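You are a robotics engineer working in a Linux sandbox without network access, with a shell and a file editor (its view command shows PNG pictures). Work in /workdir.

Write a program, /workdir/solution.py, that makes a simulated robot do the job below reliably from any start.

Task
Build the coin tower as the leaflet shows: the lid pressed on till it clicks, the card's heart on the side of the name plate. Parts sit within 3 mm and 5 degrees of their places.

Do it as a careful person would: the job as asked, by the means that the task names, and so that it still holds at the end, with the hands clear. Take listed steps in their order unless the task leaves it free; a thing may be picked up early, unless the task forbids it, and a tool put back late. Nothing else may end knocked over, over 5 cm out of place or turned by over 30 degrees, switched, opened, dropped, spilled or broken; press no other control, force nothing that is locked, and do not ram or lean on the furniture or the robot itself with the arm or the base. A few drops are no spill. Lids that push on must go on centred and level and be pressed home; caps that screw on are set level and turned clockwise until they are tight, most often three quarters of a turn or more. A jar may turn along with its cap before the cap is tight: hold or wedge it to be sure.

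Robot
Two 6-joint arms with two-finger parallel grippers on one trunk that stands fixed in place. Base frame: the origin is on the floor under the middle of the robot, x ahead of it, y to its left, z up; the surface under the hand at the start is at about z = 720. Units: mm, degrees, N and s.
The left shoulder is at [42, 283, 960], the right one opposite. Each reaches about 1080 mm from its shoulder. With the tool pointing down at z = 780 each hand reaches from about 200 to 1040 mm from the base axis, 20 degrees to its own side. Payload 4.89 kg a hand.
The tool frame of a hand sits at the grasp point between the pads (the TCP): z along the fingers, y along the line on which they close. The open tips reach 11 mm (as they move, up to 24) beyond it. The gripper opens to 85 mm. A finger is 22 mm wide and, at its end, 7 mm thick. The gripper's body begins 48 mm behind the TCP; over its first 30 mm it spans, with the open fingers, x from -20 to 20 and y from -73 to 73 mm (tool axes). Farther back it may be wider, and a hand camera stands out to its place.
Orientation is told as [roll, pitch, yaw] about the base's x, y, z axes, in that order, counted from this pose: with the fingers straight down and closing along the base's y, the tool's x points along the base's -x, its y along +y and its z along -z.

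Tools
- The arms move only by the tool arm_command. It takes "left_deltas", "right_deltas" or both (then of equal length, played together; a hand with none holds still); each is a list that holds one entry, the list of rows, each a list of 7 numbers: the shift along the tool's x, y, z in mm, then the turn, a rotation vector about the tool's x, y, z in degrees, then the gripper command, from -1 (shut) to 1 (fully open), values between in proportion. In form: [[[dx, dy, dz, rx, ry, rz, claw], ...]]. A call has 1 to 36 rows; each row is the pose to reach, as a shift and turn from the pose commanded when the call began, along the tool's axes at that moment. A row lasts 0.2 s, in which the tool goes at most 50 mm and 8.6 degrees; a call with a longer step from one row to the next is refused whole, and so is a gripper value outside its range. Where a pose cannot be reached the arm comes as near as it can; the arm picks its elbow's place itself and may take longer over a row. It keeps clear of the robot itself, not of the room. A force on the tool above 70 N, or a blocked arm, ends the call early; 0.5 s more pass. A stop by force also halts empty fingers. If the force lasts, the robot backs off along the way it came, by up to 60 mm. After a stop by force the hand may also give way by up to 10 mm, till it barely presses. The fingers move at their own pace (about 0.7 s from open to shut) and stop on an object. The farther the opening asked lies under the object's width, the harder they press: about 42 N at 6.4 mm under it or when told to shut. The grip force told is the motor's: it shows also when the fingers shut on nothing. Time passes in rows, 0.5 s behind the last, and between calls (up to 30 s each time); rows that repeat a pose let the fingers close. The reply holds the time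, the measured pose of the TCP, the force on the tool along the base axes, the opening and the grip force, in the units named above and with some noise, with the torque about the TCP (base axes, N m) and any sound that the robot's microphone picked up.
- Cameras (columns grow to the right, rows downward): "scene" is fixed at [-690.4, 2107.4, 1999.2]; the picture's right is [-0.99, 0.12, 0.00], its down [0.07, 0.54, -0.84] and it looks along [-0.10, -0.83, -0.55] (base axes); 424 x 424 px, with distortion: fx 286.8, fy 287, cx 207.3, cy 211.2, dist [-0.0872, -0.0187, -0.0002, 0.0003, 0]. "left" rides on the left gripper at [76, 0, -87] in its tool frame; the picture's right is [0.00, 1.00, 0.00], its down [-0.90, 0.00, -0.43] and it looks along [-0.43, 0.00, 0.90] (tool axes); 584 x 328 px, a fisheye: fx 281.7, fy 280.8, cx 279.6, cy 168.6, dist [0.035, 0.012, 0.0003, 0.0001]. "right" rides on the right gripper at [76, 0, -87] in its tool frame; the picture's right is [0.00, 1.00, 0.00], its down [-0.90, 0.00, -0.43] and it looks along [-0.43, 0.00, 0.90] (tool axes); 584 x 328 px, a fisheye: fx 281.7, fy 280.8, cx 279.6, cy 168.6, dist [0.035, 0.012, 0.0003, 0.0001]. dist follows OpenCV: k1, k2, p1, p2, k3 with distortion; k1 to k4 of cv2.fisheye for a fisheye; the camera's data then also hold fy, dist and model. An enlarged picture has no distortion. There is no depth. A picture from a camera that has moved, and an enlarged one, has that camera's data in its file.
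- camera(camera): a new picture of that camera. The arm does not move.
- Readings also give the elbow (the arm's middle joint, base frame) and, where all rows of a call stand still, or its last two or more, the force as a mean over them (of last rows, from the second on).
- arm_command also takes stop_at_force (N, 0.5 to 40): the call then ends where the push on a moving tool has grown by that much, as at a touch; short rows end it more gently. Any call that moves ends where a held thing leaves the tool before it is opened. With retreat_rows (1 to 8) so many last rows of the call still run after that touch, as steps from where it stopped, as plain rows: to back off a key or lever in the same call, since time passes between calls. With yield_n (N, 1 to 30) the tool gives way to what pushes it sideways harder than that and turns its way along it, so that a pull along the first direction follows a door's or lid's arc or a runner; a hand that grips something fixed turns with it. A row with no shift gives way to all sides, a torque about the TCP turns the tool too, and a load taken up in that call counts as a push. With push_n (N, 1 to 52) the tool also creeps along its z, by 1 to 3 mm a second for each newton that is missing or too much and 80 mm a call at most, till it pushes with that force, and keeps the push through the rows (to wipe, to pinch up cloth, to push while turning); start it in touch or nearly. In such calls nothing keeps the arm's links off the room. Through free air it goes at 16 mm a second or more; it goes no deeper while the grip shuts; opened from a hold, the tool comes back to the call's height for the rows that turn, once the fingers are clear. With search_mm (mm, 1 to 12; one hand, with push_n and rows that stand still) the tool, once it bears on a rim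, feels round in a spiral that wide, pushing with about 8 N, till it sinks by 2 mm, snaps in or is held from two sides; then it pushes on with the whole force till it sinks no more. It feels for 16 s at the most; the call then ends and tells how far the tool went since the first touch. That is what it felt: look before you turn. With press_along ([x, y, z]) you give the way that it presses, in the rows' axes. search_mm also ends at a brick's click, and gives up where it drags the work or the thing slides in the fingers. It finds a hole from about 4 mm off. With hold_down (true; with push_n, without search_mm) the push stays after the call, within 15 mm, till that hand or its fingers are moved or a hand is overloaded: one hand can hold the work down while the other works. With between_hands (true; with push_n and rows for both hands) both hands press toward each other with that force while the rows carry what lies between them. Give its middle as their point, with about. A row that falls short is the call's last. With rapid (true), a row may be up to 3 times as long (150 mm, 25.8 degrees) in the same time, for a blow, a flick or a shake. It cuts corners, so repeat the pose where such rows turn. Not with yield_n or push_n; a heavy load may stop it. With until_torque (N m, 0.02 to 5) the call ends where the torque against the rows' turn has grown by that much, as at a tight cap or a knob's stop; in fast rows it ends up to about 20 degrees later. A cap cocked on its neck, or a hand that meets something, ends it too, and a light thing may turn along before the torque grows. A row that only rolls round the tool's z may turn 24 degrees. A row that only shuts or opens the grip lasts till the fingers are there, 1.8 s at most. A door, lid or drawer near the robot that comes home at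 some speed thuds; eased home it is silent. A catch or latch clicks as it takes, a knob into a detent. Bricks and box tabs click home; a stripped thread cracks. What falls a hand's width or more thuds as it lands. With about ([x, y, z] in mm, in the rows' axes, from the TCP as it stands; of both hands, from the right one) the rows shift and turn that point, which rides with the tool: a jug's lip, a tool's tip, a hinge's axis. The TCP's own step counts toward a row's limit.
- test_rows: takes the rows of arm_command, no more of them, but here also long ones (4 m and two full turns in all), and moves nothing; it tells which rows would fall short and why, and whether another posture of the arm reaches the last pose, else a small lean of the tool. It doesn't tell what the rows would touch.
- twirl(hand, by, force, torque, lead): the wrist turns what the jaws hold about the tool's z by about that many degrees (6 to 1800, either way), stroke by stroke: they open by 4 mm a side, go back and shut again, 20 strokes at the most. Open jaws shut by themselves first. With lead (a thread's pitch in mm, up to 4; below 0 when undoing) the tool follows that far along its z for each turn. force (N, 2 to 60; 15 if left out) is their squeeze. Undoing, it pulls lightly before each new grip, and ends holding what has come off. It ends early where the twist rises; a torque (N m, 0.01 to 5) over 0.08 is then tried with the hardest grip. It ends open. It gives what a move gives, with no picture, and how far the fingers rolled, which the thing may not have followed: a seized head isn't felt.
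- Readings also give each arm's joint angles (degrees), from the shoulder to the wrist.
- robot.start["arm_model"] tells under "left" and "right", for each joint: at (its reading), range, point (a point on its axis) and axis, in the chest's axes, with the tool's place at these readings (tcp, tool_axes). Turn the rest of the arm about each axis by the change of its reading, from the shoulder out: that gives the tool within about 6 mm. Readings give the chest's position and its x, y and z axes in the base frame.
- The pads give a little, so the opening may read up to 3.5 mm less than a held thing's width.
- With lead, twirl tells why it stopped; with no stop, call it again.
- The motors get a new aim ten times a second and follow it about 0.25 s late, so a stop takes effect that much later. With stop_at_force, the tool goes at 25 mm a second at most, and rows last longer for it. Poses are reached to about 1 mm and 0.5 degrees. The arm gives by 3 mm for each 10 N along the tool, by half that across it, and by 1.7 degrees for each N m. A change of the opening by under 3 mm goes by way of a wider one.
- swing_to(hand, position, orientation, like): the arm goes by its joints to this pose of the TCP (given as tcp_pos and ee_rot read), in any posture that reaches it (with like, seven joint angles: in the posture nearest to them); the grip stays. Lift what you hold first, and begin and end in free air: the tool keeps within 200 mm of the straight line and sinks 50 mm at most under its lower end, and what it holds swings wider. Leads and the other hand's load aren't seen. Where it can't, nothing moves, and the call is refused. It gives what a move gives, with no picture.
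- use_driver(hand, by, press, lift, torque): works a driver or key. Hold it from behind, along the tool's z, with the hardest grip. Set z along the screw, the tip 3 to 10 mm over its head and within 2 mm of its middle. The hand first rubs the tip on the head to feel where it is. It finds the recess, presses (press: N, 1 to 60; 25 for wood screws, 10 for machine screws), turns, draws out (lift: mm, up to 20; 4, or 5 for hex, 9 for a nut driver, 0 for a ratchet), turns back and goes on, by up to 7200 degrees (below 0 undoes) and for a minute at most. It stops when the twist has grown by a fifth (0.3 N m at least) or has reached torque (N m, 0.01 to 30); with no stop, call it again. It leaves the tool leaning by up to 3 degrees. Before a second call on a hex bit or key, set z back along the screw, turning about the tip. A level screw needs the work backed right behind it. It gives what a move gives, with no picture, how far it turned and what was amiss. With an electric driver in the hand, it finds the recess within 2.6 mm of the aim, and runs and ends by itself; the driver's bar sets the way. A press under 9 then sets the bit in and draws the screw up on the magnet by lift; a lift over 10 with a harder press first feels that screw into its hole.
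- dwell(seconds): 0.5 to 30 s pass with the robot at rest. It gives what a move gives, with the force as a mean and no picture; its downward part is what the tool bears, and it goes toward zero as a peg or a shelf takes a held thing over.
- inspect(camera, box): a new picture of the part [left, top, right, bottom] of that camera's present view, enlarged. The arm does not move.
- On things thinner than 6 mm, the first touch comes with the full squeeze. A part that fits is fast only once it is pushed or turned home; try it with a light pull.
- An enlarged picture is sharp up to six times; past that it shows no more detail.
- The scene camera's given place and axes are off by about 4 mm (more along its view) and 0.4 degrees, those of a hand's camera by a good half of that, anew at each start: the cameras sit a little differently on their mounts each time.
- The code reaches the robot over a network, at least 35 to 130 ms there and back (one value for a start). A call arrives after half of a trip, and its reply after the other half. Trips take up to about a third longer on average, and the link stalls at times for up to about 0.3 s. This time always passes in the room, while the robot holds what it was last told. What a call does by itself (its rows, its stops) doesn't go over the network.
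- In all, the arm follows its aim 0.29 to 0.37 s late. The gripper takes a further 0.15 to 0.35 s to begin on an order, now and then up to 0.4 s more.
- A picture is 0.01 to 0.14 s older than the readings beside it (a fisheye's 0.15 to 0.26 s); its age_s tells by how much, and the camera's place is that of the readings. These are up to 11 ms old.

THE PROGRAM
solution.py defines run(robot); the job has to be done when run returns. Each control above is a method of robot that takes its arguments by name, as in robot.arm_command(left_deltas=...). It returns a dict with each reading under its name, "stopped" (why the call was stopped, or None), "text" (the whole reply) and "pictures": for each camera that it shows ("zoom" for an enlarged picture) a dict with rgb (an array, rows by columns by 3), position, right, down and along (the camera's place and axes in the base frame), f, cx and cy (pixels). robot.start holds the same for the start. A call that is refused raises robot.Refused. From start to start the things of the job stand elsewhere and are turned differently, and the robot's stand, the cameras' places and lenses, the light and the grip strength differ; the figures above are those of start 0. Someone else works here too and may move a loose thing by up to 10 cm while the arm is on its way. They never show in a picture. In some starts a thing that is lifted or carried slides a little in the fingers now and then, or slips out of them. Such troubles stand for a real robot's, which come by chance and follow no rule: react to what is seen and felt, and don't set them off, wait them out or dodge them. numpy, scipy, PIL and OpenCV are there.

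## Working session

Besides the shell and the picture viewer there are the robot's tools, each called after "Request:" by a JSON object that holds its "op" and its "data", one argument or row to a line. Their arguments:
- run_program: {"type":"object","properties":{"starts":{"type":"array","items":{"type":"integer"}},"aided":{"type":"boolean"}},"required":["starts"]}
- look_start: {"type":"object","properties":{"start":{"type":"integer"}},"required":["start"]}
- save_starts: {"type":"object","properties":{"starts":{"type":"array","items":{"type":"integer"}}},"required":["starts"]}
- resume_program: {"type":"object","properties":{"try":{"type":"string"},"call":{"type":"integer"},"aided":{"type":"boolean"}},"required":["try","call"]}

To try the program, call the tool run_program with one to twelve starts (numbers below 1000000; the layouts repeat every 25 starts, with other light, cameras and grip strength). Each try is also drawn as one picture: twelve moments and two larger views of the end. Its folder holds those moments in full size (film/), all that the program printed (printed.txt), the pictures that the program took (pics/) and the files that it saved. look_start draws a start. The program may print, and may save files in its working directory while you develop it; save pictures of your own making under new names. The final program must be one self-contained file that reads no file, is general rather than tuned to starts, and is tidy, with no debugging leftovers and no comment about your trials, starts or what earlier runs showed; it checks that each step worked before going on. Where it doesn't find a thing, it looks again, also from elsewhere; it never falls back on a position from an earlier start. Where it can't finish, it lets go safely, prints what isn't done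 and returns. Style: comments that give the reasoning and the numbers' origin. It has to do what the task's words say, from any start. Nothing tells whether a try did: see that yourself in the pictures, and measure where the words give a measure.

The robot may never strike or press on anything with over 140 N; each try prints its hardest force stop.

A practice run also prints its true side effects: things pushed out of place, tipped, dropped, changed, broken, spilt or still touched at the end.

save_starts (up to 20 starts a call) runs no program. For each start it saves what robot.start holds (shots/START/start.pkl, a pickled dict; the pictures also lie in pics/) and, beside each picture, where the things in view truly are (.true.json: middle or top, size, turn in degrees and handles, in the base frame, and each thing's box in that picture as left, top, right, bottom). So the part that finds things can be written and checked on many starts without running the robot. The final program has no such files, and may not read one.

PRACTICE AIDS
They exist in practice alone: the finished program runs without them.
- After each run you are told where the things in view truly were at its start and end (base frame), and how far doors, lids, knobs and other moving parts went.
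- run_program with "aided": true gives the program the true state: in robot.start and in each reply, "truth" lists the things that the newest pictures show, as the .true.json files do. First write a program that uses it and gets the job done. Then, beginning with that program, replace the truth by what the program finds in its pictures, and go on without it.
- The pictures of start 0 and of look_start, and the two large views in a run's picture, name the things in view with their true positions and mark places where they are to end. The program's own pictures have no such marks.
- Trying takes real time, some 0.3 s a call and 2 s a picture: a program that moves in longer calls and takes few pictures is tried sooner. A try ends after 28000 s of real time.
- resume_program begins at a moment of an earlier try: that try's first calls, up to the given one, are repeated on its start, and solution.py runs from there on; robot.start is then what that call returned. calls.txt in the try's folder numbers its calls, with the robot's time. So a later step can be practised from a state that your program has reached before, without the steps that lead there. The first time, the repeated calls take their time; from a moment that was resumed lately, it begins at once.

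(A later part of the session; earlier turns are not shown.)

```bash
cd /workdir; cat dev/src/80_watch* dev/src/90_job*
```

```text
# --------------------------------------------------------------------------
# Keeping track of the things.
# --------------------------------------------------------------------------

SEEN, SURE = 0.36, 0.42           # a fit scores about 0.2 by chance, and from 0.5 up at a thing's true pose
ALLOWED = (2.5, 4.5)              # mm and degrees: the task's 3 and 5, less the error of measuring


class Watch:
    """Takes pictures and keeps the scene true to them."""

    def __init__(self, body):
        self.body, self.scene, self.place = body, body.scene, body.scene.place
        self.outlooks = itertools.cycle([(380, 190, 1330), (760, 120, 1200), (420, 360, 1130), (520, 30, 1250)])

    def survey(self, hands=HANDS):
        """Wide pictures of the table from above and from the side, each time from a new outlook."""
        views, outlook = [], next(self.outlooks)
        for hand in hands:
            eye, target = np.array([outlook, (670, 190, TABLE_GUESS)]) * (1, SIDE[hand], 1)
            self.body.go(hand, aimed(eye, target))
            views.append(self.body.picture(hand))
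            self.body.park(hand)
            views.append(self.body.picture(hand))
        return views

    def two_sides(self, hand, subjects, elevation, first=None, keep_off=NOTHING):
        """Close pictures of each set of points, from two directions that are nearly square to each other."""
        wanted = turn(z=-SIDE[hand] * 25) @ turn(y=elevation) @ -X if first is None else first
        views = []
        for _ in range(2):
            self.body.face(hand, subjects[0], wanted, 280, keep_off=keep_off)
            views += [self.body.picture(hand, points) for points in subjects]
            sight = unit((views[-1].eye - subjects[0].mean(0)) * (1, 1, 0)) + np.tan(np.radians(elevation)) * UP
            wanted = [turn(z=azimuth) @ sight for azimuth in (-105, 105)]
        return views

    def set_up(self):
        """Find the base, calibrate the cameras on it, then find the board and the leaflet."""
        wide = self.survey()
        guesses = base_guesses(wide, TABLE_GUESS)
        points = np.concatenate([apply(T, SHAPES["base"].mid) for T in guesses])
        views = list(wide)
        for hand in HANDS:
            views.append(self.body.picture(hand, points))
            # Rolling the wrist tells an error of the camera's seat from an error of the base's pose.
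            for elevation, roll in ((75, -100), (45, 0), (75, 100)):
                self.body.face(hand, points, turn(y=elevation) @ -X, 340, SIDE[hand] * roll)
                views.append(self.body.picture(hand, points))
            self.body.park(hand)
        cameras = list(self.body.cameras.values())
        base, score = calibrate(cameras, views, max(guesses, key=lambda T: calibrate(cameras, views, T)[1]))
        if score < SEEN:
            raise Setback("the base was not found")
        self.scene.table = base[2, 3] - BOARD_THICKNESS
        self.place["base"] = base
        self.place["board"], _ = best_fit(wide, SHAPES["board"], [base @ BOARD_FROM_BASE], stiffness=RESTING)
        leaflet, score = find_leaflet(wide, self.place["board"])
        if score < SEEN:
            raise Setback("the leaflet was not found")
        self.place["leaflet"] = leaflet
        self.search(wide, STEPS)

    def hints(self, name):
        """Poses worth trying first: where a part was last seen, its seat and, for the card, its stand."""
        last = [self.place[name]] if name in self.place else []
        seat = self.scene.seats(name)[:1] if STEPS[name].onto in self.scene.tower else []
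        return last + seat + [self.place["board"] @ STAND_ON_BOARD] * (name == "card")

    def search(self, views, names):
        """Look for things all over the table; what is not found is forgotten."""
        low, high = np.array([*REACH_LOW, self.scene.table]), np.array([*REACH_HIGH, self.scene.table + 210])
        for name in names:
            if name == "base":
                # The tower may hide one of its ends, which shifts the guess along it.
                guesses = [T @ frame(x * X) for T in base_guesses(views, self.scene.table) for x in range(-12, 13, 6)]
                T, _ = best_fit(views, SHAPES[name], [self.place[name], *guesses], self.scene.blockers(name), RESTING)
                self.scene.move_tower(name, T)
                continue
            self.place[name], score = find(views, name, low, high, self.hints(name), self.scene)
            if score < SEEN:
                del self.place[name]

    def take_stock(self, doubted):
        """Park the hands, check that the loose things are still where they were, and search for any in doubt."""
        self.body.park(*HANDS)
        views = [self.body.picture(hand) for hand in HANDS]
        loose = ["base"] + [name for name in STEPS if name not in self.scene.tower]
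        lost = [name for name in loose if name == doubted or name not in self.place
                or fit(views, SHAPES[name], self.place[name], COARSE, self.scene.blockers(name))[1] < SEEN]
        if lost:
            self.search(self.survey(), lost)

    def locate(self, name):
        """Measure a loose part from close by. Returns the pictures."""
        if name not in self.place:
            raise Setback(f"the {name} is not in sight")
        centre = apply(self.place[name], SHAPES[name].centre)
        views = self.two_sides("left" if centre[1] > 0 else "right", [self.scene.points(name)], 50)
        low = np.array([*centre[:2] - 150, self.scene.table])
        self.place[name], score = find(views, name, low, centre + 150, self.hints(name), self.scene)
        if score < SURE:
            del self.place[name]
            raise Setback(f"the {name} is not where it was seen")
        return views

    def measure_held(self, hand, views):
        """The pose of a held part, which may have turned between the pads or slid down their whole length."""
        (name, grip), tool = self.body.holds[hand], self.body.tool(hand)
        downhill = -unit(tool[2, :3] * (1, 0, 1))
        guesses = [tool @ nudge(np.append(mm * downhill, np.radians(degrees) * Y), (0, 0, 10)) @ inv(grip.pose)
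                   for mm in (0, -6, *range(6, 37, 6)) for degrees in (0, -7, 7, -14, 14, -22, 22, -32, 32)]
        T, score = best_fit(views, SHAPES[name], guesses, self.scene.blockers(name))
        if score < SEEN:
            raise Setback(f"the {name} is not seen in the fingers")
        return T

    def measure_tower(self, member, views, hiding=NOTHING):
        """Measure a member of the tower, which may have slid and turned on the board. False if it is not there."""
        blockers = join(self.scene.blockers(member), hiding)
        T, score = best_fit(views, SHAPES[member], [self.place[member]], blockers, LEVEL)
        if score > SEEN:
            self.scene.move_tower(member, T)
        return score > SEEN

    def misfit(self, name):
        return apart(self.place[name], self.scene.seat_near(name, self.place[name]))

    def in_place(self, name):
        """Take the nearer hand away and see with the other whether the part sits as it should."""
        hand, points, onto = self.body.nearest_hand(self.place[name]), self.scene.points(name), STEPS[name].onto
        self.body.park(hand)
        views = self.two_sides(OTHER[hand], [points, np.concatenate([points, self.scene.points(onto)])], 35)
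        if not self.measure_tower(onto, views):
            raise Setback("the tower is not where it was")
        self.place[name], score = best_fit(views, SHAPES[name], self.hints(name), self.scene.blockers(name))
        return (score > SEEN and np.less(self.misfit(name), ALLOWED).all()
                and (name != "card" or heart_sign(views, self.place[name]) > 0))


# --------------------------------------------------------------------------
# The job.
# --------------------------------------------------------------------------

TOUCH, PUSH = 6, 10               # N: well over the sensor's noise; enough to slide a part down a lead-in
LID_PUSHES = (22, 35, 48)         # N, tried in turn; push_n allows 52
ATTEMPTS = 10
# The fits leave about 0.4 mm of play and the arm misses its aim by as much, so a part that catches is
# tried again a little to each side.
SIDESTEPS = [(0, 0), (0, 0), (0.8, 0.8), (-0.8, -0.8), (0.8, -0.8), (-0.8, 0.8)]


class Job:
    def __init__(self, robot):
        self.scene = Scene()
        self.place = self.scene.place
        self.body = Body(robot, self.scene)
        self.watch = Watch(self.body)
        self.setbacks = (Setback, robot.Refused)
        self.tried = None                             # the part that the last attempt was about

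    def grasp(self, name, hand, grip, part, views):
        """Reach for a part, with a last look on the way, and close the fingers on it."""
        body = self.body
        body.set_fingers(hand, grip.opening)
        body.go(hand, part @ grip.pose @ BACK_OFF)
        view = body.picture(hand, apply(part, SHAPES[name].mid))
        blockers = self.scene.blockers(name)
        part, _ = fit(views + [view], SHAPES[name], part, FINE, blockers)
        if confirmed(view, SHAPES[name], part, blockers) < SEEN:
            raise Setback(f"the {name} has moved")
        if body.feel(hand, part @ grip.pose, TOUCH) or apart(body.tool(hand), part @ grip.pose)[0] > 4:
            body.back_off(hand)
            raise Setback(f"the fingers met something on their way to the {name}")
        body.set_fingers(hand, 0)
        # The pads may give by 3.5 mm.
        if not max(grip.width - 4, 1) < body.opening(hand) < grip.width + 2:
            body.set_fingers(hand, grip.opening)
            body.back_off(hand)
            raise Setback(f"the fingers missed the {name}")
        body.holds[hand] = name, grip

    def let_go(self, hand):
        _, grip = self.body.holds.pop(hand)
        self.body.set_fingers(hand, grip.opening)
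        self.body.back_off(hand)

    def pick(self, name, views):
        hand, grip = Planner(self.body, name).first_grip()
        self.body.park(OTHER[hand])
        self.grasp(name, hand, grip, self.place[name], views)
        del self.place[name]
        self.lift_clear(hand)

    def lift_clear(self, hand):
        """Straight up, out of a stand or off a post, until the load is free all round."""
        body = self.body
        for height in range(0, 200, 10):
            T = raised(body.tool(hand), height)
            if clearance(moved(T, body.load(hand)), self.scene.solid()) > ROOM + 7:
                break
        if body.feel(hand, T, PUSH):
            raise Setback("the part catches as it is lifted")

    def measure_grip(self, hand, planner, part):
        name, grip = self.body.holds[hand]
        grip = planner.as_held(grip, inv(part) @ self.body.tool(hand))
        self.body.holds[hand] = name, grip
        return grip

    def hand_over(self, hand, planner):
        """Pass the part in free air to the other hand, which takes it the way it is to be fitted."""
        body, taker = self.body, OTHER[hand]
        name, grip = body.holds[hand]
        for _ in range(3):
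            plan = planner.next_grip(hand, grip, body.held_pose(hand)[:3, 3])
            if plan is None:
                break
            meeting, second = plan
            body.park(taker)
            body.go(hand, meeting @ grip.pose)
            points = apply(meeting, SHAPES[name].mid)
            views = self.watch.two_sides(taker, [points], 25, -meeting[:3, 1] if name == "card" else None)
            views.append(body.picture(hand, points))
            part = right_way_round(views, name, self.watch.measure_held(hand, views))
            grip = self.measure_grip(hand, planner, part)
            if hands_gap(grip, second) > 3 and planner.room_for_both(hand, grip, second, part) > ROOM - 6:
                self.grasp(name, taker, second, part, views)
                self.let_go(hand)
                body.park(hand)
                return taker
        self.put_down(hand)
        raise Setback(f"the {name} had to be put down to be taken anew")

    def sight(self, hand, planner, keep_off):
        """Measure the held part and what it goes onto in the same pictures, so that camera errors cancel."""
        body, watch = self.body, self.watch
        name, _ = body.holds[hand]
        onto, mid = STEPS[name].onto, SHAPES[name].mid
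        points = apply(body.held_pose(hand), np.concatenate([mid, mid[mid[:, 2] < 5] - 30 * UP]))
        views = watch.two_sides(OTHER[hand], [points, np.concatenate([points, self.scene.points(onto)])], 25,
                                keep_off=keep_off)
        views.append(body.picture(hand, points))
        part = watch.measure_held(hand, views)
        grip = self.measure_grip(hand, planner, part)
        if not watch.measure_tower(onto, views, NOTHING if name == "case" else moved(part, SHAPES[name].solid)):
            watch.search(views, ["base"])
            raise Setback("the tower has been moved")
        if planner.seating(hand, grip)[0] == np.inf:
            raise Setback(f"the {name} has slid too far in the fingers")
        return self.scene.seat_near(name, part), grip

    def lower(self, hand, seat, grip, height):
        """Line the part up at a height over the seat and feel down until it bears. Returns how high it still is."""
        body = self.body
        while True:
            # The last aim lies 5 mm under the seat: the arm gives by 3 mm before it pushes with 10 N.
            aim = max(height - 50, -5)
            stopped = body.feel(hand, raised(seat, aim) @ grip.pose, PUSH, 2, by=raised(seat, height) @ grip.pose)
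            if stopped or aim == -5:
                return body.held_pose(hand)[2, 3] - seat[2, 3]
            height = aim - 2

    def locked(self, name):
        """A lid that has clicked must not be lifted again: the case would come with it."""
        return name == "lid" and self.body.clicked

    def insert(self, hand, planner):
        """Carry the part over its seat, line it up by sight and feel it down."""
        body = self.body
        name, grip = body.holds[hand]
        seat, height = planner.seating(hand, grip)[1], STEPS[name].entry + HOVER
        body.park(OTHER[hand])
        # Stay a pad's length higher until the hand's own camera shows that the part has not slid.
        body.go(hand, raised(seat, height + 38) @ grip.pose)
        part = body.held_pose(hand)
        if confirmed(body.picture(hand, apply(part, SHAPES[name].mid)), SHAPES[name], part, NOTHING) > 0.7:
            if body.feel(hand, raised(seat, height) @ grip.pose, TOUCH, 3):
                body.feel(hand, raised(body.tool(hand), HOVER), PUSH)
        for x, y in SIDESTEPS:
            seat, grip = self.sight(hand, planner, body.solid(hand, seat @ grip.pose))
            if np.greater(apart(body.held_pose(hand), raised(seat, height)), (7, 4)).any():
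                body.feel(hand, raised(seat, height) @ grip.pose, TOUCH, 2, by=raised(seat, height + 3) @ grip.pose)
                continue
            aim = seat @ frame((x, y, 0))
            left = self.lower(hand, aim, grip, height - 3)
            if left > 3:
                body.search(hand, PUSH)
                left = body.held_pose(hand)[2, 3] - seat[2, 3]
            if left < 3 or self.locked(name):
                self.place[name] = seat
                return self.let_go(hand)
            # The arm's joints have play: it holds its line only if it last moved the same way, downwards.
            height = min(left + 7, height)
            body.feel(hand, raised(body.tool(hand), 7), PUSH, 2, by=raised(body.tool(hand), 10))
        raise Setback(f"the {name} does not go in")

    def press_lid(self):
        """Press on the lid's middle with shut fingers, harder each time, until it clicks."""
        body, lid = self.body, self.place["lid"]
        hand = body.nearest_hand(lid)
        arm = body.arms[hand]
        touching = arm.pose(apply(lid, UP * (LID_HEIGHT + fingertip(0))), -UP, arm.roll(body.tool(hand)))
        body.set_fingers(hand, 0)
        body.go(hand, raised(touching, 20))
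        if body.feel(hand, raised(touching, -6), TOUCH, 2):
            for force in LID_PUSHES:
                if not body.clicked:
                    body.send(hand, [np.eye(4)] * 10, push_n=force)
        body.follow(hand, [raised(body.tool(hand), 40)], 0.3)
        if not body.clicked:
            raise Setback("the lid did not click")

    def install(self, name):
        """One step of the leaflet, taken up from whatever state the last attempt left."""
        body, watch = self.body, self.watch
        if not body.holds:
            watch.take_stock(doubted=self.tried)
            self.tried = name
            views = watch.locate(name)
            if not (self.locked(name) or watch.misfit(name)[0] < 5 and watch.in_place(name)):
                self.pick(name, views)
        for hand, (_, grip) in list(body.holds.items()):
            planner = Planner(body, name)
            if planner.seating(hand, grip)[0] == np.inf:
                hand = self.hand_over(hand, planner)
            self.insert(hand, planner)
        if name == "lid" and not self.locked(name):
            self.press_lid()
        if not watch.in_place(name):
            raise Setback(f"the {name} does not sit in its place")

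    def put_down(self, hand):
        """Lower the part until it touches: on a free spot or, if none can be reached, where it is."""
        body = self.body
        name, grip = body.holds[hand]
        if body.route(OTHER[hand], PARKED[OTHER[hand]]):
            body.park(OTHER[hand])
        for spot in Planner(body, name).resting_places(hand, grip, body.held_pose(hand)[:3, 3]):
            if body.route(hand, raised(spot, 40) @ grip.pose, ROOM / 3):
                body.go(hand, raised(spot, 40) @ grip.pose)
                break
        part = body.held_pose(hand)
        height = apply(part, SHAPES[name].hull)[:, 2].min() - self.scene.table
        self.lower(hand, raised(part, -height), grip, height)
        self.place[name] = body.held_pose(hand)
        self.let_go(hand)

    def recover(self, keep_hold):
        """Get clear after a setback. A held part is lifted free, and put down unless it is to be tried again."""
        for hand in list(self.body.holds):
            self.lift_clear(hand)
            if not keep_hold:
                self.put_down(hand)

    def persist(self, action, *arguments):
        """Try something until it works, ATTEMPTS times at the most."""
        for attempt in range(ATTEMPTS):
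            try:
                self.recover(keep_hold=attempt % 3 > 0)
                action(*arguments)
                return True
            except self.setbacks as why:
                print(f"Setback: {why}.")
        return False

    def build(self):
        if self.persist(self.watch.set_up):
            for name in STEPS:
                self.body.clicked = False
                if not self.persist(self.install, name):
                    break
                self.scene.tower.append(name)
        self.persist(self.body.park, *HANDS)
        return [name for name in STEPS if name not in self.scene.tower]


def run(robot):
    missing = Job(robot).build()
    print(f"Not done: {', '.join(missing)} not fitted." if missing else "The coin tower is built.")
```

```bash
cd /workdir; cat dev/hooks.py dev/pl.py dev/drops.py dev/offs.py dev/ed.py
```

```text
import pickle,time,sys,traceback
np.set_printoptions(precision=1,suppress=True,linewidth=200)
LOGF=[]; TRACE=[]; VIEWS=[]; DEPTH=[0]; JOB=[]; BRIEF=[]
def log(*a):
    if not LOGF: LOGF.append(open('log.txt','w'))
    t=JOB[0].body.reading['t'] if JOB else 0
    LOGF[0].write(f'{t:.0f} '+' '.join(str(x) for x in a)+'\n'); LOGF[0].flush()
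def vec(v): return '['+' '.join(f'{x:.1f}' for x in v)+']'
def show(T): return 'None' if T is None else vec(T[:3,3])+vec(turn_vector(T))
def caller(k=2): return sys._getframe(k).f_code.co_name
def dump():
    j=JOB[0]
    pickle.dump(dict(views=VIEWS,trace=TRACE,cams={h:(c.seat,c.gains) for h,c in j.body.cameras.items()},table=j.scene.table,short=SHORT,place=j.place),open('trace.pkl','wb'))
def _wrap_fit(fname):
    f=globals()[fname]
    def g(views,what,*a,**k):
        DEPTH[0]+=1; t0=time.process_time()
        try: r=f(views,what,*a,**k)
        finally: DEPTH[0]-=1
        if not DEPTH[0]:
            name=what if isinstance(what,str) else [n for n,s in SHAPES.items() if s is what][0]
            ns=[v.n for v in views] if isinstance(views,list) else [views.n]
            if fname=='confirmed': log(f'#{len(TRACE)} confirmed',name,ns,f'{r:.2f}'); res=(a[0],r)
            else:
                g0=a[0] if fname=='fit' else (a[0] if fname=='best_fit' else a[2] or [None])[0]; res=r
                log(f'#{len(TRACE)} {caller()}:{fname}',name,f'v{ns[0]}-{ns[-1]}',f'{r[1]:.2f}',show(r[0]) if fname=='find' else '','d',show(inv(g0)@r[0]) if g0 is not None and r[0] is not None else '',f'{time.process_time()-t0:.0f}s')
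                if name=='case' and r[0] is not None and fname!='fit': log('   collar',vec([collar_sign(views,T) for T in (r[0],r[0]@frame(UP*129,turn(x=180)))]))
            TRACE.append(dict(f=fname,name=name,views=ns,a=a[:3] if fname=='find' else a,k=k,r=res,place=dict(JOB[0].place),by=caller()))
        return r
    globals()[fname]=g
for _n in ('fit','best_fit','find','confirmed'): _wrap_fit(_n)
_picture=Body.picture
def picture(self,hand,points=None):
    v=_picture(self,hand,points); v.n=len(VIEWS); VIEWS.append({**{k:x for k,x in v.__dict__.items() if k not in('rgb','camera')},'hand':hand}); return v
Body.picture=picture
_send=Body.send
SHORT=[]
def send(self,hand,steps,**o):
    T0=self.tool(hand)
    try: return _send(self,hand,steps,**o)
    finally:
        r=self.reading; who=caller(); who2=caller(3)
        odd=[l for l in r['text'].split('\n') if any(w in l for w in ('sound','heard','click','thud','short','search','felt'))]
        if 'out of reach' in r['text']: SHORT.append((hand,[T0@s for s in steps],self.tool(OTHER[hand]),r['text']))
        if who!='follow' or r['stopped'] or odd:
            rel=''
            if hand in self.holds and who2 in('lower','insert'):
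                P=self.held_pose(hand); rel='rel'+show(inv(self.scene.seat_near(self.holds[hand][0],P))@P)
            log(f'  {who2}:{who}',hand[0],rel,f'w{self.opening(hand):.1f}','F'+vec(self.force(hand)),(r['stopped'] or '').split(';')[0].replace('the force on the tool changed by as much as was asked','FORCE').replace('stopped in ',''),*odd)
Body.send=send
def _wrap_m(cls,name,f=None):
    m=getattr(cls,name)
    def g(self,*a,**k):
        try: r=m(self,*a,**k)
        except Setback as e:
            if name in('install','set_up','recover'): log('SETBACK',e,' < '.join(x.name for x in traceback.extract_tb(e.__traceback__)[::-1] if x.name!='g'))
            raise
        finally:
            if name=='install': dump()
        if f: f(self,r,*a)
        return r
    setattr(cls,name,g)
def _g(g): return f'w{g.width} {show(g.pose)} {"P" if g.precise else "-"}'
_wrap_m(Job,'install',lambda s,r,n:log('DONE',n)); _wrap_m(Watch,'set_up',lambda s,r:log('base',show(s.place['base']),[show(c.seat) for c in s.body.cameras.values()])); _wrap_m(Job,'recover')
_wrap_m(Planner,'first_grip',lambda s,r:log('PLAN',s.name,r[0],_g(r[1])))
_wrap_m(Planner,'next_grip',lambda s,r,*a:r and (log('PASS',show(r[0]),_g(r[1])),BRIEF.append('pass')))
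_wrap_m(Job,'lower',lambda s,r,*a:r>2 and BRIEF.append(f'{r:.1f}'))
def _mis(s,r,n,*a):
    m=apart(s.place[n],s.scene.seat_near(n,s.place[n]))
    if m[0]<12: log('MISFIT',n,vec(m),r); BRIEF.append(n[:3]+(vec(m) if m[0]>1.5 or m[1]>1.5 else ''))
_wrap_m(Watch,'in_place',_mis)
_init=Job.__init__
def init(self,robot): _init(self,robot); JOB.append(self)
Job.__init__=init
_run=run
def run(robot):
    try: _run(robot)
    except Exception as e: log(traceback.format_exc()); print('CRASH',repr(e)[:150])
    finally: dump(); print(' '.join(BRIEF),f'cpu {time.process_time():.0f}')
_print=print; SAID=collections.Counter()
def print(*a):
    if a[0].startswith('Setback'): SAID[a[0][9:70]]+=1
    else: _print(*[f'{n}x {s}' for s,n in SAID.items()],*a); SAID.clear()
from rp import *
import types
_,START=pickle.load(open('/workdir/dev/scenes.pkl','rb'))
def planner(run,part,idx=-1):
    r=Run(run); ks=[k for k,e in enumerate(r.tr) if e['name']==part and e['by']=='locate']; e=r.tr[ks[idx]]
    sc=Scene(); sc.table=r.d['table']; sc.place=dict(e['place']); sc.place[part]=e['r'][0]
    b=Body(types.SimpleNamespace(start=START),sc); return Planner(b,part),b,r
if __name__=='__main__':
  for a in sys.argv[1:]:
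    run,part=a.split(':'); p,b,r=planner(run,part); here=b.scene.place[part]; print(a,show(here))
    for n,T in b.scene.place.items():
        if n!=part:
            c=clearance(moved(here,SHAPES[part].solid),moved(T,SHAPES[n].solid),100)
            if c<100: print('  ',n,show(T),f'{c:.0f}')
    holds=cheapest_first((g.cost+p.cost(h,g,here),h,g) for h in HANDS for g in p.grips)
    print('  holds',len(holds),[(round(c),h,g.width,g.precise) for c,h,g in holds[:6]])
    print('  seatings',{h:sum(p.seating(h,g)[0]<np.inf for g in p.grips) for h in HANDS},'passes',len(p.passes(holds[:40])))
DROPS=dict(red=1,yellow=1,blue=1,case=2,lid=2,card=2); RNG=[]
_follow=Body.follow
def follow(self,hand,goals,pace=1.0):
    if not RNG: RNG.append(np.random.default_rng(int(self.robot.start['pictures']['left']['rgb'].sum())))
    if hand in self.holds and DROPS[self.holds[hand][0]]>0 and caller(3)=='insert':
        name=self.holds[hand][0]; DROPS[name]-=1; here=self.tool(hand)
        poses=[P for A,B in zip([here]+goals,goals) for P in self.arms[hand].between(A,B,pace*ROW_MM,pace*ROW_DEGREES)]
        k=int(RNG[0].uniform(.25,1)*len(poses))+1
        for i in range(0,k,30): b=poses[i:min(k,i+30)]; self.send(hand,[inv(here)@P for P in b]); here=b[-1]
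        log('DROP',name,show(self.held_pose(hand))); self.holds.clear(); self.set_fingers(hand,85); self.set_fingers(hand,0)
        raise Setback('drop')
    _follow(self,hand,goals,pace)
Body.follow=follow
def build(self):
    if self.persist(self.watch.set_up):
        for name in STEPS:
            self.body.clicked=False
            if STEPS[name].onto in self.scene.tower and (name!='blue' or 'red' in self.scene.tower) and self.persist(self.install,name): self.scene.tower.append(name)
    self.persist(self.body.park,*HANDS)
    return [n for n in STEPS if n not in self.scene.tower]
Job.build=build
ATTEMPTS=7

RNG=[]; SEEN_OFF=set()
_lower=Job.lower
def lower(self,hand,seat,grip,height):
    if not RNG: RNG.append(np.random.default_rng(int(self.body.robot.start['pictures']['left']['rgb'].sum())))
    n=self.body.holds[hand][0]
    if caller()=='insert' and n not in SEEN_OFF:
        SEEN_OFF.add(n); o=1.8*turn(z=RNG[0].uniform(0,360))[:,0]; seat=seat@frame(o); log('OFFSET',n,vec(o))
    return _lower(self,hand,seat,grip,height)
Job.lower=lower
_search=Body.search
def search(self,hand,force):
    _search(self,hand,force); log('TEXT',[l for l in self.reading['text'].split('\n') if not l.startswith(('left','right','chest','t:'))])
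Body.search=search
import glob
def sub(tag,old,new,count=1):
    p=glob.glob(f'/workdir/dev/src/{tag}*.py')[0]; s=open(p).read()
    assert s.count(old)>=1 and (count!=1 or s.count(old)==1),(tag,old[:60],s.count(old))
    open(p,'w').write(s.replace(old,new))
def cut(tag,start,end,new):
    """replace from start up to (not including) end; end None = to the file's end"""
    p=glob.glob(f'/workdir/dev/src/{tag}*.py')[0]; s=open(p).read()
    assert s.count(start)==1,(tag,start,s.count(start))
    i=s.index(start); j=len(s) if end is None else s.index(end,i+1)
    open(p,'w').write(s[:i]+new+s[j:])
```

```bash
cd /workdir; cat dev/src/40_vision* dev/src/50_find*
```

```text
# --------------------------------------------------------------------------
# Measuring poses: the edges of a model are drawn to the edges in pictures.
# --------------------------------------------------------------------------

class Camera:
    """What is known of a hand's camera: its lens, its true seat on the mount and its colour cast."""

    def __init__(self, lens):
        self.lens, self.seat, self.gains = lens, np.eye(4), np.ones(3, np.float32)


class View:
    """An enlarged (pinhole) picture, with the robot's solid at that moment as it may hide things."""

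    def __init__(self, picture, camera, eye, robot_solid):
        self.camera, self.robot_solid = camera, robot_solid
        self.rgb = cv2.GaussianBlur(picture["rgb"].astype(np.float32), (0, 0), 0.7)
        self.f, self.middle = picture["f"], np.array([picture["cx"], picture["cy"]])
        self.size = np.array(self.rgb.shape[1::-1])
        axes = Rotation.from_matrix(np.column_stack([picture[k] for k in ("right", "down", "along")]))
        # The eye is taken from the tool's reading, so that what is seen is in the frame the hand moves in.
        self.told = frame(eye, axes.as_matrix())

    @property
    def pose(self):
        return self.told @ self.camera.seat

    @property
    def eye(self):
        return self.pose[:3, 3]

    def project(self, points):
        local = (points - self.eye) @ self.pose[:3, :3]
        return self.f * local[..., :2] / np.maximum(local[..., 2:], 1) + self.middle

    def rays(self, pixels):
        flat = (np.atleast_2d(pixels) - self.middle) / self.f
        return unit(np.column_stack([flat, np.ones(len(flat))]) @ self.pose[:3, :3].T)

    def shows(self, points, margin=4):
        pixels = self.project(points)
        return ((pixels > margin) & (pixels < self.size - 1 - margin)).all(-1)

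    def sample(self, image, points):
        """The image's values where the points appear."""
        column, row = np.clip(np.round(self.project(points)), 0, self.size - 1).astype(int).T
        return image[row.T, column.T]


def edge_marks(view, shape, T, reach, blockers):
    """Search `reach` mm to both sides of each visible edge piece for steps in colour.

    Returns the pieces' places, the directions in which the picture measures them, the
    offsets (mm) and strengths of the four strongest steps, and whether they are outline.
    """
    points, seen, outline = shape.seen_from(apply(inv(T), view.eye))
    points = apply(T, points)
    seen &= view.shows(points)
    seen[seen] = ~hidden(join(blockers, view.robot_solid), points[seen], view.eye)
    if not seen.any():
        return np.zeros((0, 3)), np.zeros((0, 3)), np.zeros((0, 4)), np.zeros((0, 4)), np.zeros(0, bool)
    points = points[seen]
    pixel = view.project(points)
    half = view.project(points + shape.half[seen] @ T[:3, :3].T) - pixel
    normal = unit(half[:, ::-1] * [-1, 1])
    depth = (points - view.eye) @ view.pose[:3, 2]
    direction = np.column_stack([normal * view.f, -dot(normal, pixel - view.middle)]) @ view.pose[:3, :3].T
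    scale = norm(direction, axis=1) / depth           # pixels per mm
    width = np.ceil(reach * np.median(scale)) + 3
    across, along = np.arange(-width, width + 1), np.linspace(-0.85, 0.85, 7)
    grid = pixel[:, None, None] + half[:, None, None] * along[:, None, None] + normal[:, None, None] * across[:, None]
    profile = cv2.remap(view.rgb, grid.reshape(-1, len(across), 2).astype(np.float32), None, cv2.INTER_LINEAR,
                        borderMode=cv2.BORDER_REPLICATE).reshape(len(points), len(along), -1, 3).mean(1)
    slope = norm(profile[:, 2:] - profile[:, :-2], axis=2) / 2
    before, here, after = slope[:, :-2], slope[:, 1:-1], slope[:, 2:]
    peaks = np.where((here > before) & (here >= after), here, 0)
    place = across[2:-2] + np.clip(0.5 * (before - after) / np.minimum(before - 2 * here + after, -1e-6), -1, 1)
    best = np.argsort(-peaks, 1)[:, :4]
    offsets = np.take_along_axis(place, best, 1) / scale[:, None]
    return points, unit(direction), offsets, np.take_along_axis(peaks, best, 1), outline[seen]


def solve_marks(slopes, marks, tolerance, stiffness, pull=0.0):
    """The parameter step that best brings the pieces onto nearby steps, and each piece's match (0 to 1)."""
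    _, _, offsets, strength, outline = marks
    clear = strength ** 2 / (strength ** 2 + 3.0 ** 2)    # grain alone makes steps of up to 2 levels a pixel
    step = np.zeros(slopes.shape[1])
    for _ in range(6):
        match = clear * np.exp(-0.5 * ((offsets - (slopes @ step)[:, None]) / tolerance) ** 2)
        votes = match * np.sqrt(strength)
        target = dot(votes, offsets) / np.maximum(votes.sum(1), 1e-12)
        weight = match.max(1) * np.where(outline, 1, 0.4)  # highlights blur edges between two lit faces
        step = np.linalg.solve(slopes.T @ (slopes * weight[:, None]) + np.diag(stiffness),
                               slopes.T @ (weight * target) + stiffness * pull)
    return step, match.max(1)


def rigid_slopes(marks, pivot):
    """How far each piece moves across itself with a shift and a turn (radians) about the pivot."""
    points, direction = marks[:2]
    return np.hstack([direction, np.cross(points - pivot, direction)])


def stack(marks):
    return [np.concatenate(column) for column in zip(*marks)]


COARSE, FINE = (3, 2, 1.2, 0.8), (1.2, 0.7, 0.5, 0.4)     # shrinking tolerances of a fit, mm
LOOSE = np.array([0.02] * 3 + [20.0] * 3)                 # damping of a fit's shift and turn
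LEVEL = np.array([0.02] * 3 + [1e9, 1e9, 20.0])           # the same for a thing that cannot tilt
RESTING = np.array([0.02, 0.02, 1e6, 1e9, 1e9, 20.0])     # ... and one that cannot rise either
NOTHING = join()


def fit(views, shape, T, tolerances, blockers=NOTHING, stiffness=LOOSE):
    """Refine a pose. Returns it with a score: the share of the visible edges that the pictures confirm."""
    pixel = np.mean([norm(view.eye - T[:3, 3]) / view.f for view in views])
    for tolerance in np.maximum(tolerances, 0.6 * pixel):
        marks = stack([edge_marks(view, shape, T, 2.5 * tolerance, blockers) for view in views])
        if len(marks[0]) < 12:
            return T, 0.0
        pivot = marks[0].mean(0)
        step, match = solve_marks(rigid_slopes(marks, pivot), marks, tolerance, stiffness)
        T = nudge(step, pivot) @ T
    return T, match.sum() / max(len(match), 0.8 * len(shape.mid))     # a few edges alone prove little


def confirmed(view, shape, T, blockers):
    """The share of the visible edges that one picture shows within about a millimetre of the pose."""
    marks = edge_marks(view, shape, T, 2.5, blockers)
    if len(marks[0]) < 12:
        return 1.0                                    # too little is in sight to speak against it
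    return solve_marks(rigid_slopes(marks, T[:3, 3]), marks, 0.8, 100 * LOOSE)[1].mean()


def calibrate(cameras, views, base):
    """Fit the base's pose and the seats of the two cameras to pictures of the base from several sides."""
    errors = np.zeros((2, 6))
    # A seat is off by some 2.5 mm and 0.25 degrees, an edge piece by some 0.5 mm.
    prior = 0.5 ** 2 / np.array([2.5] * 3 + [np.radians(0.25)] * 3) ** 2
    for tolerance in (5, 4, 3, 2, 1.3, 0.9, 0.6, 0.45, 0.4):
        marks, slopes = [], []
        for view in views:
            marks.append(edge_marks(view, SHAPES["base"], base, 2.5 * tolerance, NOTHING))
            of_seat = -rigid_slopes(marks[-1], view.eye).reshape(-1, 3) @ view.pose[:3, :3]
            rows = np.zeros((len(marks[-1][0]), 3, 6))
            rows[:, cameras.index(view.camera)] = of_seat.reshape(-1, 6)
            rows[:, 2] = rigid_slopes(marks[-1], base[:3, 3])
            slopes.append(rows.reshape(-1, 18))
        step, match = solve_marks(np.concatenate(slopes), stack(marks), tolerance,
                                  np.concatenate([prior, prior, LEVEL]), np.append(-errors, np.zeros(6)))
        errors += step[:12].reshape(2, 6)
        base = nudge(step[12:], base[:3, 3]) @ base
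        for camera, error in zip(cameras, errors):
            camera.seat = nudge(error, np.zeros(3))
    # The board round the base is neutral grey, which gives the colour casts.
    ring = apply(base, [(x, y, 0) for x in range(-200, 201, 10) for y in range(70, 190, 10)])
    for camera in cameras:
        grey = np.concatenate([v.sample(v.rgb, ring[v.shows(ring)]) for v in views if v.camera is camera]) + 1
        camera.gains = np.median(grey[:, 1:2] / grey, axis=0)
    return base, match.mean()


# --------------------------------------------------------------------------
# Finding things: rough guesses from colours and outlines, for `fit` to judge.
# --------------------------------------------------------------------------

# Hues (degrees) once the colour cast is taken out; the wooden table lies between 28 and 38. The third
# figure is the least chroma, as a share of the picture's brightness: warm colours bleed into shadows.
COLOURS = {"red": (-15, 11, 0.25), "lid": (10, 27, 0.4), "yellow": (39, 62, 0.25),
           "blue": (205, 240, 0.08), "base": (105, 180, 0.06)}
REACH_LOW, REACH_HIGH = (300, -600), (1020, 600)      # the part of the table that the hands reach


def colour_mask(view, name):
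    hue, saturation, value = cv2.split(cv2.cvtColor(view.rgb * view.camera.gains, cv2.COLOR_RGB2HSV))
    low, high, chroma = COLOURS[name]
    mask = ((hue - low) % 360 < high - low) & (saturation > 0.15) & (saturation * value > chroma * np.median(value))
    return cv2.morphologyEx(mask.astype(np.uint8), cv2.MORPH_OPEN, np.ones((3, 3)))


def nearest_point(eyes, rays):
    """The point nearest to the rays, and by how much the worst of them misses it."""
    across = np.eye(3) - rays[:, :, None] * rays[:, None]
    point = np.linalg.solve(across.sum(0) + 1e-9 * np.eye(3), (across @ eyes[:, :, None]).sum(0)[:, 0])
    return point, norm(np.cross(point - eyes, rays), axis=1).max()


def patch_groups(views, name, low, high):
    """Points between two corners where sights to colour patches meet, each with its (view, outline) pairs."""
    patches = []
    for view in views:
        outlines = cv2.findContours(colour_mask(view, name), cv2.RETR_EXTERNAL, cv2.CHAIN_APPROX_NONE)[0]
        patches += [(view, line[:, 0]) for line in sorted(outlines, key=cv2.contourArea)[-8:]
                    if cv2.contourArea(line) > (view.f / 80) ** 2]
    eyes = np.array([view.eye for view, _ in patches])
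    rays = np.array([view.rays(line.mean(0))[0] for view, line in patches])
    groups = {}
    for pair in map(list, itertools.combinations(range(len(patches)), 2)):
        point, miss = nearest_point(eyes[pair], rays[pair])
        if miss < 15 and (point > low - 15).all() and (point < high).all():
            near = norm(np.cross(point - eyes, rays), axis=1) < 0.8 * SHAPES[name].radius
            groups[tuple(pair)] = groups[tuple(np.flatnonzero(near))] = point
    return [(point, [patches[k] for k in group]) for group, point in groups.items()]


def outline_guesses(patches, shape):
    """Poses, with their misfit, at which the shape touches the planes of sight that wrap the patches."""
    ways = np.array([turn(z=a)[:2, 0] for a in range(0, 360, 15)])
    normals, eyes = [], []
    for view in dict(patches):
        line = np.concatenate([line for owner, line in patches if owner is view])
        tips = line[np.argmax(line @ ways.T, 0)]
        planes = unit(np.cross(view.rays(tips + 20 * ways[:, ::-1] * [-1, 1]), view.rays(tips)))
        planes = planes[((tips > 1) & (tips < view.size - 2)).all(1)]     # the picture's border is no outline
        normals += list(planes)
        eyes += [view.eye] * len(planes)
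    if len(normals) < 30:
        return []
    normals, eyes = np.array(normals), np.array(eyes)
    turns = Rotation.random(250, random_state=0).as_matrix()
    centres = np.tile(np.linalg.lstsq(normals, dot(normals, eyes), rcond=None)[0], (len(turns), 1))
    for tolerance in np.geomspace(15, 1.5, 14):
        arms = (shape.hull - shape.centre) @ turns.transpose(0, 2, 1)
        arms = np.take_along_axis(arms, np.argmax(arms @ normals.T, 1)[..., None], 1)   # the touching corners
        excess = dot(centres[:, None] + arms - eyes, normals)
        weight = 1 / (1 + (excess / tolerance) ** 2)      # where something hides the thing, the outline is off
        slopes = np.concatenate([np.broadcast_to(normals, arms.shape), np.cross(arms, normals)], 2)
        weighted = (slopes * weight[..., None]).transpose(0, 2, 1)
        step = np.linalg.solve(weighted @ slopes + np.diag(LOOSE), -weighted @ excess[..., None])[..., 0]
        centres, turns = centres + step[:, :3], Rotation.from_rotvec(step[:, 3:]).as_matrix() @ turns
    return [(1 - w.mean(), frame(c - R @ shape.centre, R)) for w, c, R in zip(weight, centres, turns)]


def edge_field(view, pixel, others):
    """The edges in a picture, whose pixels are so many mm wide, that the other things do not explain.

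    They are smeared over 2 mm, and their directions are kept as doubled angles in complex numbers.
    """
    unexplained = np.ones(view.rgb.shape[:2], np.float32)
    for name, T in others.items():
        shape = SHAPES[name]
        seen = shape.seen_from(apply(inv(T), view.eye))[1]
        ends = apply(T, np.stack([shape.mid - shape.half, shape.mid + shape.half], 1)[seen])
        cv2.polylines(unexplained, list(np.int32(view.project(ends).round())), False, 0, int(7 / pixel) + 1)
        if name == "leaflet":
            cv2.fillConvexPoly(unexplained, cv2.convexHull(np.int32(view.project(apply(T, shape.mid)))), 0)
    image = cv2.GaussianBlur(view.rgb, (0, 0), 0.5 / pixel)
    doubled = ((cv2.Sobel(image, -1, 0, 1) - 1j * cv2.Sobel(image, -1, 1, 0)) ** 2).sum(2) / (8 * pixel) ** 2
    field = unexplained * doubled / (np.abs(doubled) + 8 ** 2)        # the wood's grain has up to 4 levels a mm
    return cv2.GaussianBlur(np.dstack([field.real, field.imag]), (0, 0), 2 / pixel) @ (1, 1j)


def edge_support(views, fields, lines):
    """How well the pictures bear out edges along these lines, each given by its two ends."""
    points = lines[..., :1, :] + np.linspace(0.1, 0.9, 5)[:, None] * np.diff(lines, axis=-2)
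    support = 0
    for view, field in zip(views, fields):
        run = unit(np.diff(view.project(lines), axis=-2)) @ (1, -1j)
        support = support + (view.shows(points) * view.sample(field, points) * run ** 2).real.mean(-1)
    return support


def segment_sights(view, field, pixel):
    """For both ends of a picture's clearest line segments, two planes (normal, offset) that they lie in.

    One is the segment's plane of sight. The other, across it, counts less: a segment may break off early.
    """
    lines = cv2.createLineSegmentDetector(scale=min(pixel, 0.9)).detect(np.uint8(view.rgb[..., 1:].mean(2)))[0]
    ends = np.zeros((0, 2, 2)) if lines is None else lines.reshape(-1, 2, 2)
    rays = view.rays(ends[norm(ends[:, 0] - ends[:, 1], axis=1) * pixel > 20].reshape(-1, 2)).reshape(-1, 2, 3)
    rays = rays[np.argsort(-edge_support([view], [field], view.eye + 100 * rays))[:80]]
    plane = unit(np.cross(rays, rays[:, ::-1]))
    normals = np.stack([plane, 0.15 * np.cross(plane, rays)], 2)
    return np.concatenate([normals, normals @ view.eye[:, None]], 3)


def straight_edges(sights):
    """The ends in space of the segments that may show the same edge in two pictures."""
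    edges = []
    for (first, second), way in itertools.product(itertools.combinations(sights, 2), (1, -1)):
        planes = np.concatenate(np.broadcast_arrays(first[:, None], second[:, ::way]), 3).reshape(-1, 2, 4, 4)
        normals, offsets = planes[..., :3], planes[..., 3:]
        ends = np.linalg.solve(normals.swapaxes(2, 3) @ normals + 1e-12 * np.eye(3), normals.swapaxes(2, 3) @ offsets)
        misses = norm(normals @ ends - offsets, axis=(2, 3))
        edges.append(ends[(misses.min(1) < 0.75) & (misses.max(1) < 3.75), ..., 0])
    return np.concatenate(edges)


def line_guesses(views, lines, low, high, others):
    """Poses, with their misfit, that lay a line of a thing on an edge in space and swing the rest onto more."""
    pixels = [norm(view.eye - (low + high) / 2) / view.f for view in views]
    fields = [edge_field(view, pixel, others) for view, pixel in zip(views, pixels)]
    edges = straight_edges(map(segment_sights, views, fields, pixels))
    lengths = norm(edges[:, 1] - edges[:, 0], axis=1)
    edges = edges[(lengths > 35) & (lengths < 140) & ((edges > low - 4) & (edges < high)).all((1, 2))]
    middle = lines.mean((0, 1))
    lines = lines - middle
    kinds = {round(norm(end - start)): (start, end) for start, end in lines}

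    def best(centres, turns):
        placed = centres[:, None, None] + lines @ turns.as_matrix()[:, None].swapaxes(2, 3)
        # By the logarithm, a little support for every line beats much support for a few.
        misfit = -np.log(edge_support(views, fields, placed).clip(0) + 0.1).mean(1)
        misfit[placed[..., 2].min((1, 2)) < low[2] - 4] = np.inf
        return misfit.min(), centres[np.argmin(misfit)], turns[np.argmin(misfit)]

    found = []
    for edge in edges[np.argsort(-edge_support(views, fields, edges))[:200]]:
        for (a, b), (length, (start, end)) in itertools.product((edge, edge[::-1]), kinds.items()):
            if 0.6 < norm(b - a) / length < 1.12:
                swings = Rotation.from_rotvec(np.outer(np.arange(0, 360, 4), unit(b - a)), degrees=True)
                turns = swings * Rotation.align_vectors(b - a, end - start)[0]
                found.append(best(a - turns.apply(start), turns))
    rng = np.random.default_rng(0)
    for size, kept in ((6, 200), (4, 200), (4, 120), (3, 120), (2, 80), (1, 80)):     # ever finer shakes, mm and degrees
        shakes = np.vstack([np.zeros(6), rng.normal(0, size, (100, 6)) * (rng.random((100, 6)) < 0.6)])
        found = [best(centre + shakes[:, :3], Rotation.from_rotvec(shakes[:, 3:], degrees=True) * R)
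                 for _, centre, R in cheapest_first(found)[:kept]]
    return [(misfit, frame(centre, R.as_matrix()) @ frame(-middle)) for misfit, centre, R in found]


def distinct(guesses, shape, ground=None):
    """The best of the (misfit, pose) guesses that do not look alike, nor float over the ground or sink into it."""
    kept, hulls = [], np.zeros((0, *shape.hull.shape))
    for _, T in cheapest_first(guesses)[:2500]:
        hull = apply(T, shape.hull)
        if len(kept) < 24 and (norm(hulls[:, None] - hull[:, None], axis=3).min(2).max(1) > 3).all():
            hulls = np.append(hulls, [hull], 0)
            if ground is None or abs(clearance(moved(T, shape.solid), ground)) < 12:
                kept.append(T)
    return kept


def best_fit(views, shape, guesses, blockers=NOTHING, stiffness=LOOSE, flips=()):
    """Fit each guess, then shake the best, as a fit can catch on an edge next to the right one."""
    def best_of(poses):
        return max((fit(views, shape, T, COARSE, blockers, stiffness) for T in poses), key=lambda found: found[1])[0]

    if not guesses:
        return None, 0.0
    T = best_of(guesses)
    shakes = np.random.default_rng(0).normal(0, [2.5] * 3 + [0.05] * 3, (6, 6)) * (stiffness < 1e3)
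    T = best_of([T] + [nudge(shake, apply(T, shape.centre)) @ T @ flip
                       for shake in shakes for flip in (np.eye(4), *flips)])
    return fit(views, shape, T, FINE, blockers, stiffness)


def resting(shape, R, x, y, z):
    """The pose of a shape turned by R, its middle over (x, y) and its lowest corner at height z."""
    middle = R @ shape.centre
    return frame((x - middle[0], y - middle[1], z - (shape.hull @ R[2]).min()), R)


def collar_sign(views, case):
    """The case's bands look the same upside down; at the top, tinted wall goes on past the band."""
    wall = np.concatenate([np.linspace(a, b, int(norm(b - a)))[4:-4] for a, b, _ in ring(111, 41, 0)])
    within, beyond = (apply(case, wall + UP * (CASE_HEIGHT + dz)) for dz in (-4, 5))
    steps = []
    for view in views:
        tint = np.log((view.rgb[..., 1:].sum(2) + 9) / (view.rgb[..., 0] + 9))
        steps += list((view.sample(tint, within) - view.sample(tint, beyond))[view.shows(beyond)])
    return np.clip(steps, -0.1, 0.1).sum()


def heart_sign(views, card):
    """1 if the heart's place is far redder than the paper beside it, -1 if it is not, 0 if it is out of sight."""
    heart, paper = (apply(card, list(itertools.product(xs, [-2], range(28, 43, 3)))) for xs in ((-6, 0, 6), (-30, 30)))

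    def redness(view, points):
        red, green, _ = view.sample(view.rgb, points).T + 1
        return np.median(red / green)

    return max((1 if redness(view, heart) > 1.4 * redness(view, paper) else -1 for view in views
                if angle(view.eye - heart[0], -card[:3, 1]) < 80 and view.shows(heart).all()), default=0)


def right_way_round(views, name, T):
    """Choose among the poses that the edges cannot tell apart."""
    if name == "case":
        flip = frame(UP * (BAND_EDGES[0] + BAND_EDGES[-1]), turn(x=180))
        return max(T, T @ flip, key=lambda case: collar_sign(views, case))
    if name == "card":
        return max(T, *(T @ flip for flip in SHAPES[name].flips), key=lambda card: heart_sign(views, card))
    return T


def find(views, name, low, high, hints, scene):
    """Search the space between two corners for a part, however it may lie. Returns its pose and the score."""
    shape = SHAPES[name]
    if name in COLOURS:
        guesses = [guess for _, patches in patch_groups(views, name, low, high)
                   for guess in outline_guesses(patches, shape)]
    else:
        others = {other: T for other, T in scene.place.items() if other != name}
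        guesses = line_guesses(views, np.array(CLEAREST_LINES[name], float), low, high, others)
    guesses = [*hints, *distinct(guesses, shape, scene.solid(name))]
    T, score = best_fit(views, shape, guesses, scene.blockers(name), flips=shape.flips)
    return (right_way_round(views, name, T) if score else None), score


def base_guesses(views, table):
    """The base on the board, either way round: where the green outlines, laid flat on its top, form its rectangle."""
    cell, z = 2.0, table + BOARD_THICKNESS            # mm to a pixel of a picture laid flat
    size = tuple(int(n) for n in np.subtract(REACH_HIGH, REACH_LOW) / cell)
    plane = np.array([[cell, 0, REACH_LOW[0]], [0, cell, REACH_LOW[1]], [0, 0, z + SLAB_TOP], [0, 0, 1]])
    field = 0
    for view in views:
        lens = np.array([[view.f, 0, view.middle[0]], [0, view.f, view.middle[1]], [0, 0, 1]])
        flat = cv2.warpPerspective(np.float32(colour_mask(view, "base")), lens @ inv(view.pose)[:3] @ plane, size,
                                   flags=cv2.INTER_LINEAR | cv2.WARP_INVERSE_MAP)
        doubled = (cv2.Sobel(flat, -1, 1, 0) + 1j * cv2.Sobel(flat, -1, 0, 1)) ** 2
        field = field + doubled / (np.abs(doubled) + 0.04)
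    steps = np.arange(-134, 135, cell)
    guesses = []
    for yaw in range(0, 180, 5):
        back = np.exp(-1j * np.radians(yaw))
        local = (steps + 1j * steps[:, None]) * back
        u, v = np.abs(local.real) - SLAB_SIZE[0] / 2, np.abs(local.imag) - SLAB_SIZE[1] / 2
        ends, sides = np.exp(-u ** 2 / 6) * (v < 0), np.exp(-v ** 2 / 6) * (u < 0)
        across = np.float32((field * back ** 2).real)
        match = cv2.filter2D(across, -1, ends).clip(0) * cv2.filter2D(-across, -1, sides).clip(0)
        _, best, _, spot = cv2.minMaxLoc(match)
        guesses.append((-best, frame((*(cell * np.array(spot) + REACH_LOW), z), turn(z=yaw))))
    return [cheapest_first(guesses)[0][1] @ frame(R=turn(z=yaw)) for yaw in (0, 180)]


def find_leaflet(views, board):
    """The leaflet stands behind the board and faces it; its printed orange lid gives it away."""
    x, y, z = board[:3, 3]
    groups = patch_groups(views, "lid", np.array([x + 100, y - 450, z + 20]), np.array([x + 400, y + 450, z + 60]))
    guesses = [(abs(point[2] - z + BOARD_THICKNESS - PRINTED_LID[2, 3]),
                frame(point, board[:3, :3] @ turn(z=yaw)) @ frame(-PRINTED_LID[:3, 3]))
               for point, _ in groups for yaw in range(-9, 10, 3)]
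    return best_fit(views, SHAPES["leaflet"], distinct(guesses, SHAPES["leaflet"]), stiffness=LEVEL)
```

```bash
cd /workdir; ls runs/017_start19 | head -20; tail -30 runs/017_start19/calls.txt | cut -c1-250; cat dev/rp.py; grep -h -A1 'insert:search' runs/017_*/log.txt | cut -c1-330 | head -50
```

```text
calls.txt
film
film.png
log.txt
pics
printed.txt
solution.py
trace.pkl
266 794.0 s arm_command
267 794.1 s inspect
268 794.2 s inspect
269 798.8 s arm_command
270 798.8 s inspect
271 803.2 s arm_command
272 803.3 s inspect
273 807.3 s arm_command
274 809.7 s arm_command
275 809.8 s inspect
276 813.6 s arm_command
277 815.5 s arm_command
278 818.3 s arm_command
279 822.2 s arm_command
280 822.3 s inspect
281 825.9 s arm_command
282 833.9 s arm_command
283 834.0 s inspect
284 834.1 s inspect
285 846.7 s arm_command
286 849.0 s arm_command
287 851.1 s arm_command
288 859.9 s arm_command
289 867.8 s arm_command
290 870.8 s arm_command
291 875.1 s arm_command
292 876.9 s arm_command
293 880.8 s arm_command
294 888.5 s arm_command
295 892.6 s arm_command
from dbg import *
class Run:
    def __init__(s,name):
        s.dir=glob.glob(f'/workdir/runs/*{name}')[-1] if not os.path.isdir(f'/workdir/runs/{name}') else f'/workdir/runs/{name}'
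        s.d=pickle.load(open(s.dir+'/trace.pkl','rb')); s.tr=s.d['trace']; s.files=sorted(glob.glob(s.dir+'/pics/*_zoom.png'),key=lambda f:int(os.path.basename(f).split('_')[0])); s.cams={}
        for h,(seat,g) in s.d['cams'].items(): c=s.cams[h]=Camera(None); c.seat,c.gains=seat,g
    def view(s,n):
        v=View.__new__(View); v.__dict__.update(s.d['views'][n]); v.camera=s.cams[v.hand]
        f=s.dir+f'/v{n}.png'
        v.rgb=cv2.GaussianBlur(cv2.imread(f if os.path.exists(f) else s.files[n])[...,::-1].astype(np.float32),(0,0),.7); return v
    def views(s,k): return [s.view(n) for n in s.tr[k]['views']]
    def redo(s,k):
        e=s.tr[k]; V=s.views(k); return globals()[e['f']](V[0] if e['f']=='confirmed' else V,e['name'] if e['f']=='find' else SHAPES[e['name']],*e['a'],**e['k'])
def upright(v,im):
    u=v.pose[:3,:3].T@UP; k=int(round(np.degrees(np.arctan2(u[0],-u[1]))/90))%4
    return np.ascontiguousarray(np.rot90(im,k))
def pics(V,items=(),size=390,cols=4,out='/tmp/o.png'):
    ims=[]
    for i,v in enumerate(V):
        im=upright(v,draw(v,items[i] if items and isinstance(items[0],list) else items)); sc=size/max(im.shape[:2]); im=cv2.resize(im,None,fx=sc,fy=sc,interpolation=cv2.INTER_AREA)
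        c=np.zeros((size,size,3),np.uint8); c[:im.shape[0],:im.shape[1]]=im[:size,:size]; cv2.putText(c,f'{v.n}{v.hand[0]}',(3,14),0,.5,(0,255,255),1,cv2.LINE_AA); ims.append(c)
    cols=min(cols,len(ims))
    while len(ims)%cols: ims.append(ims[0]*0)
    cv2.imwrite(out,np.vstack([np.hstack(ims[i:i+cols]) for i in range(0,len(ims),cols)]))
if __name__=='__main__':
    # rp.py RUN  k[,k..] (trace entries drawn on the first one's views)  |  v3,4,5
    r=Run(sys.argv[1]); a=sys.argv[2]; size=int(sys.argv[3]) if len(sys.argv)>3 else 390; cols=int(sys.argv[4]) if len(sys.argv)>4 else 4
    if a[0]=='v': pics([r.view(int(n)) for n in a[1:].split(',')],(),size,cols)
    else:
        ks=[int(k) for k in a.split(',')]; pics(r.views(ks[0]),[(SHAPES[r.tr[k]['name']],r.tr[k]['r'][0]) for k in ks if r.tr[k]['r'][0] is not None],size,cols)
```

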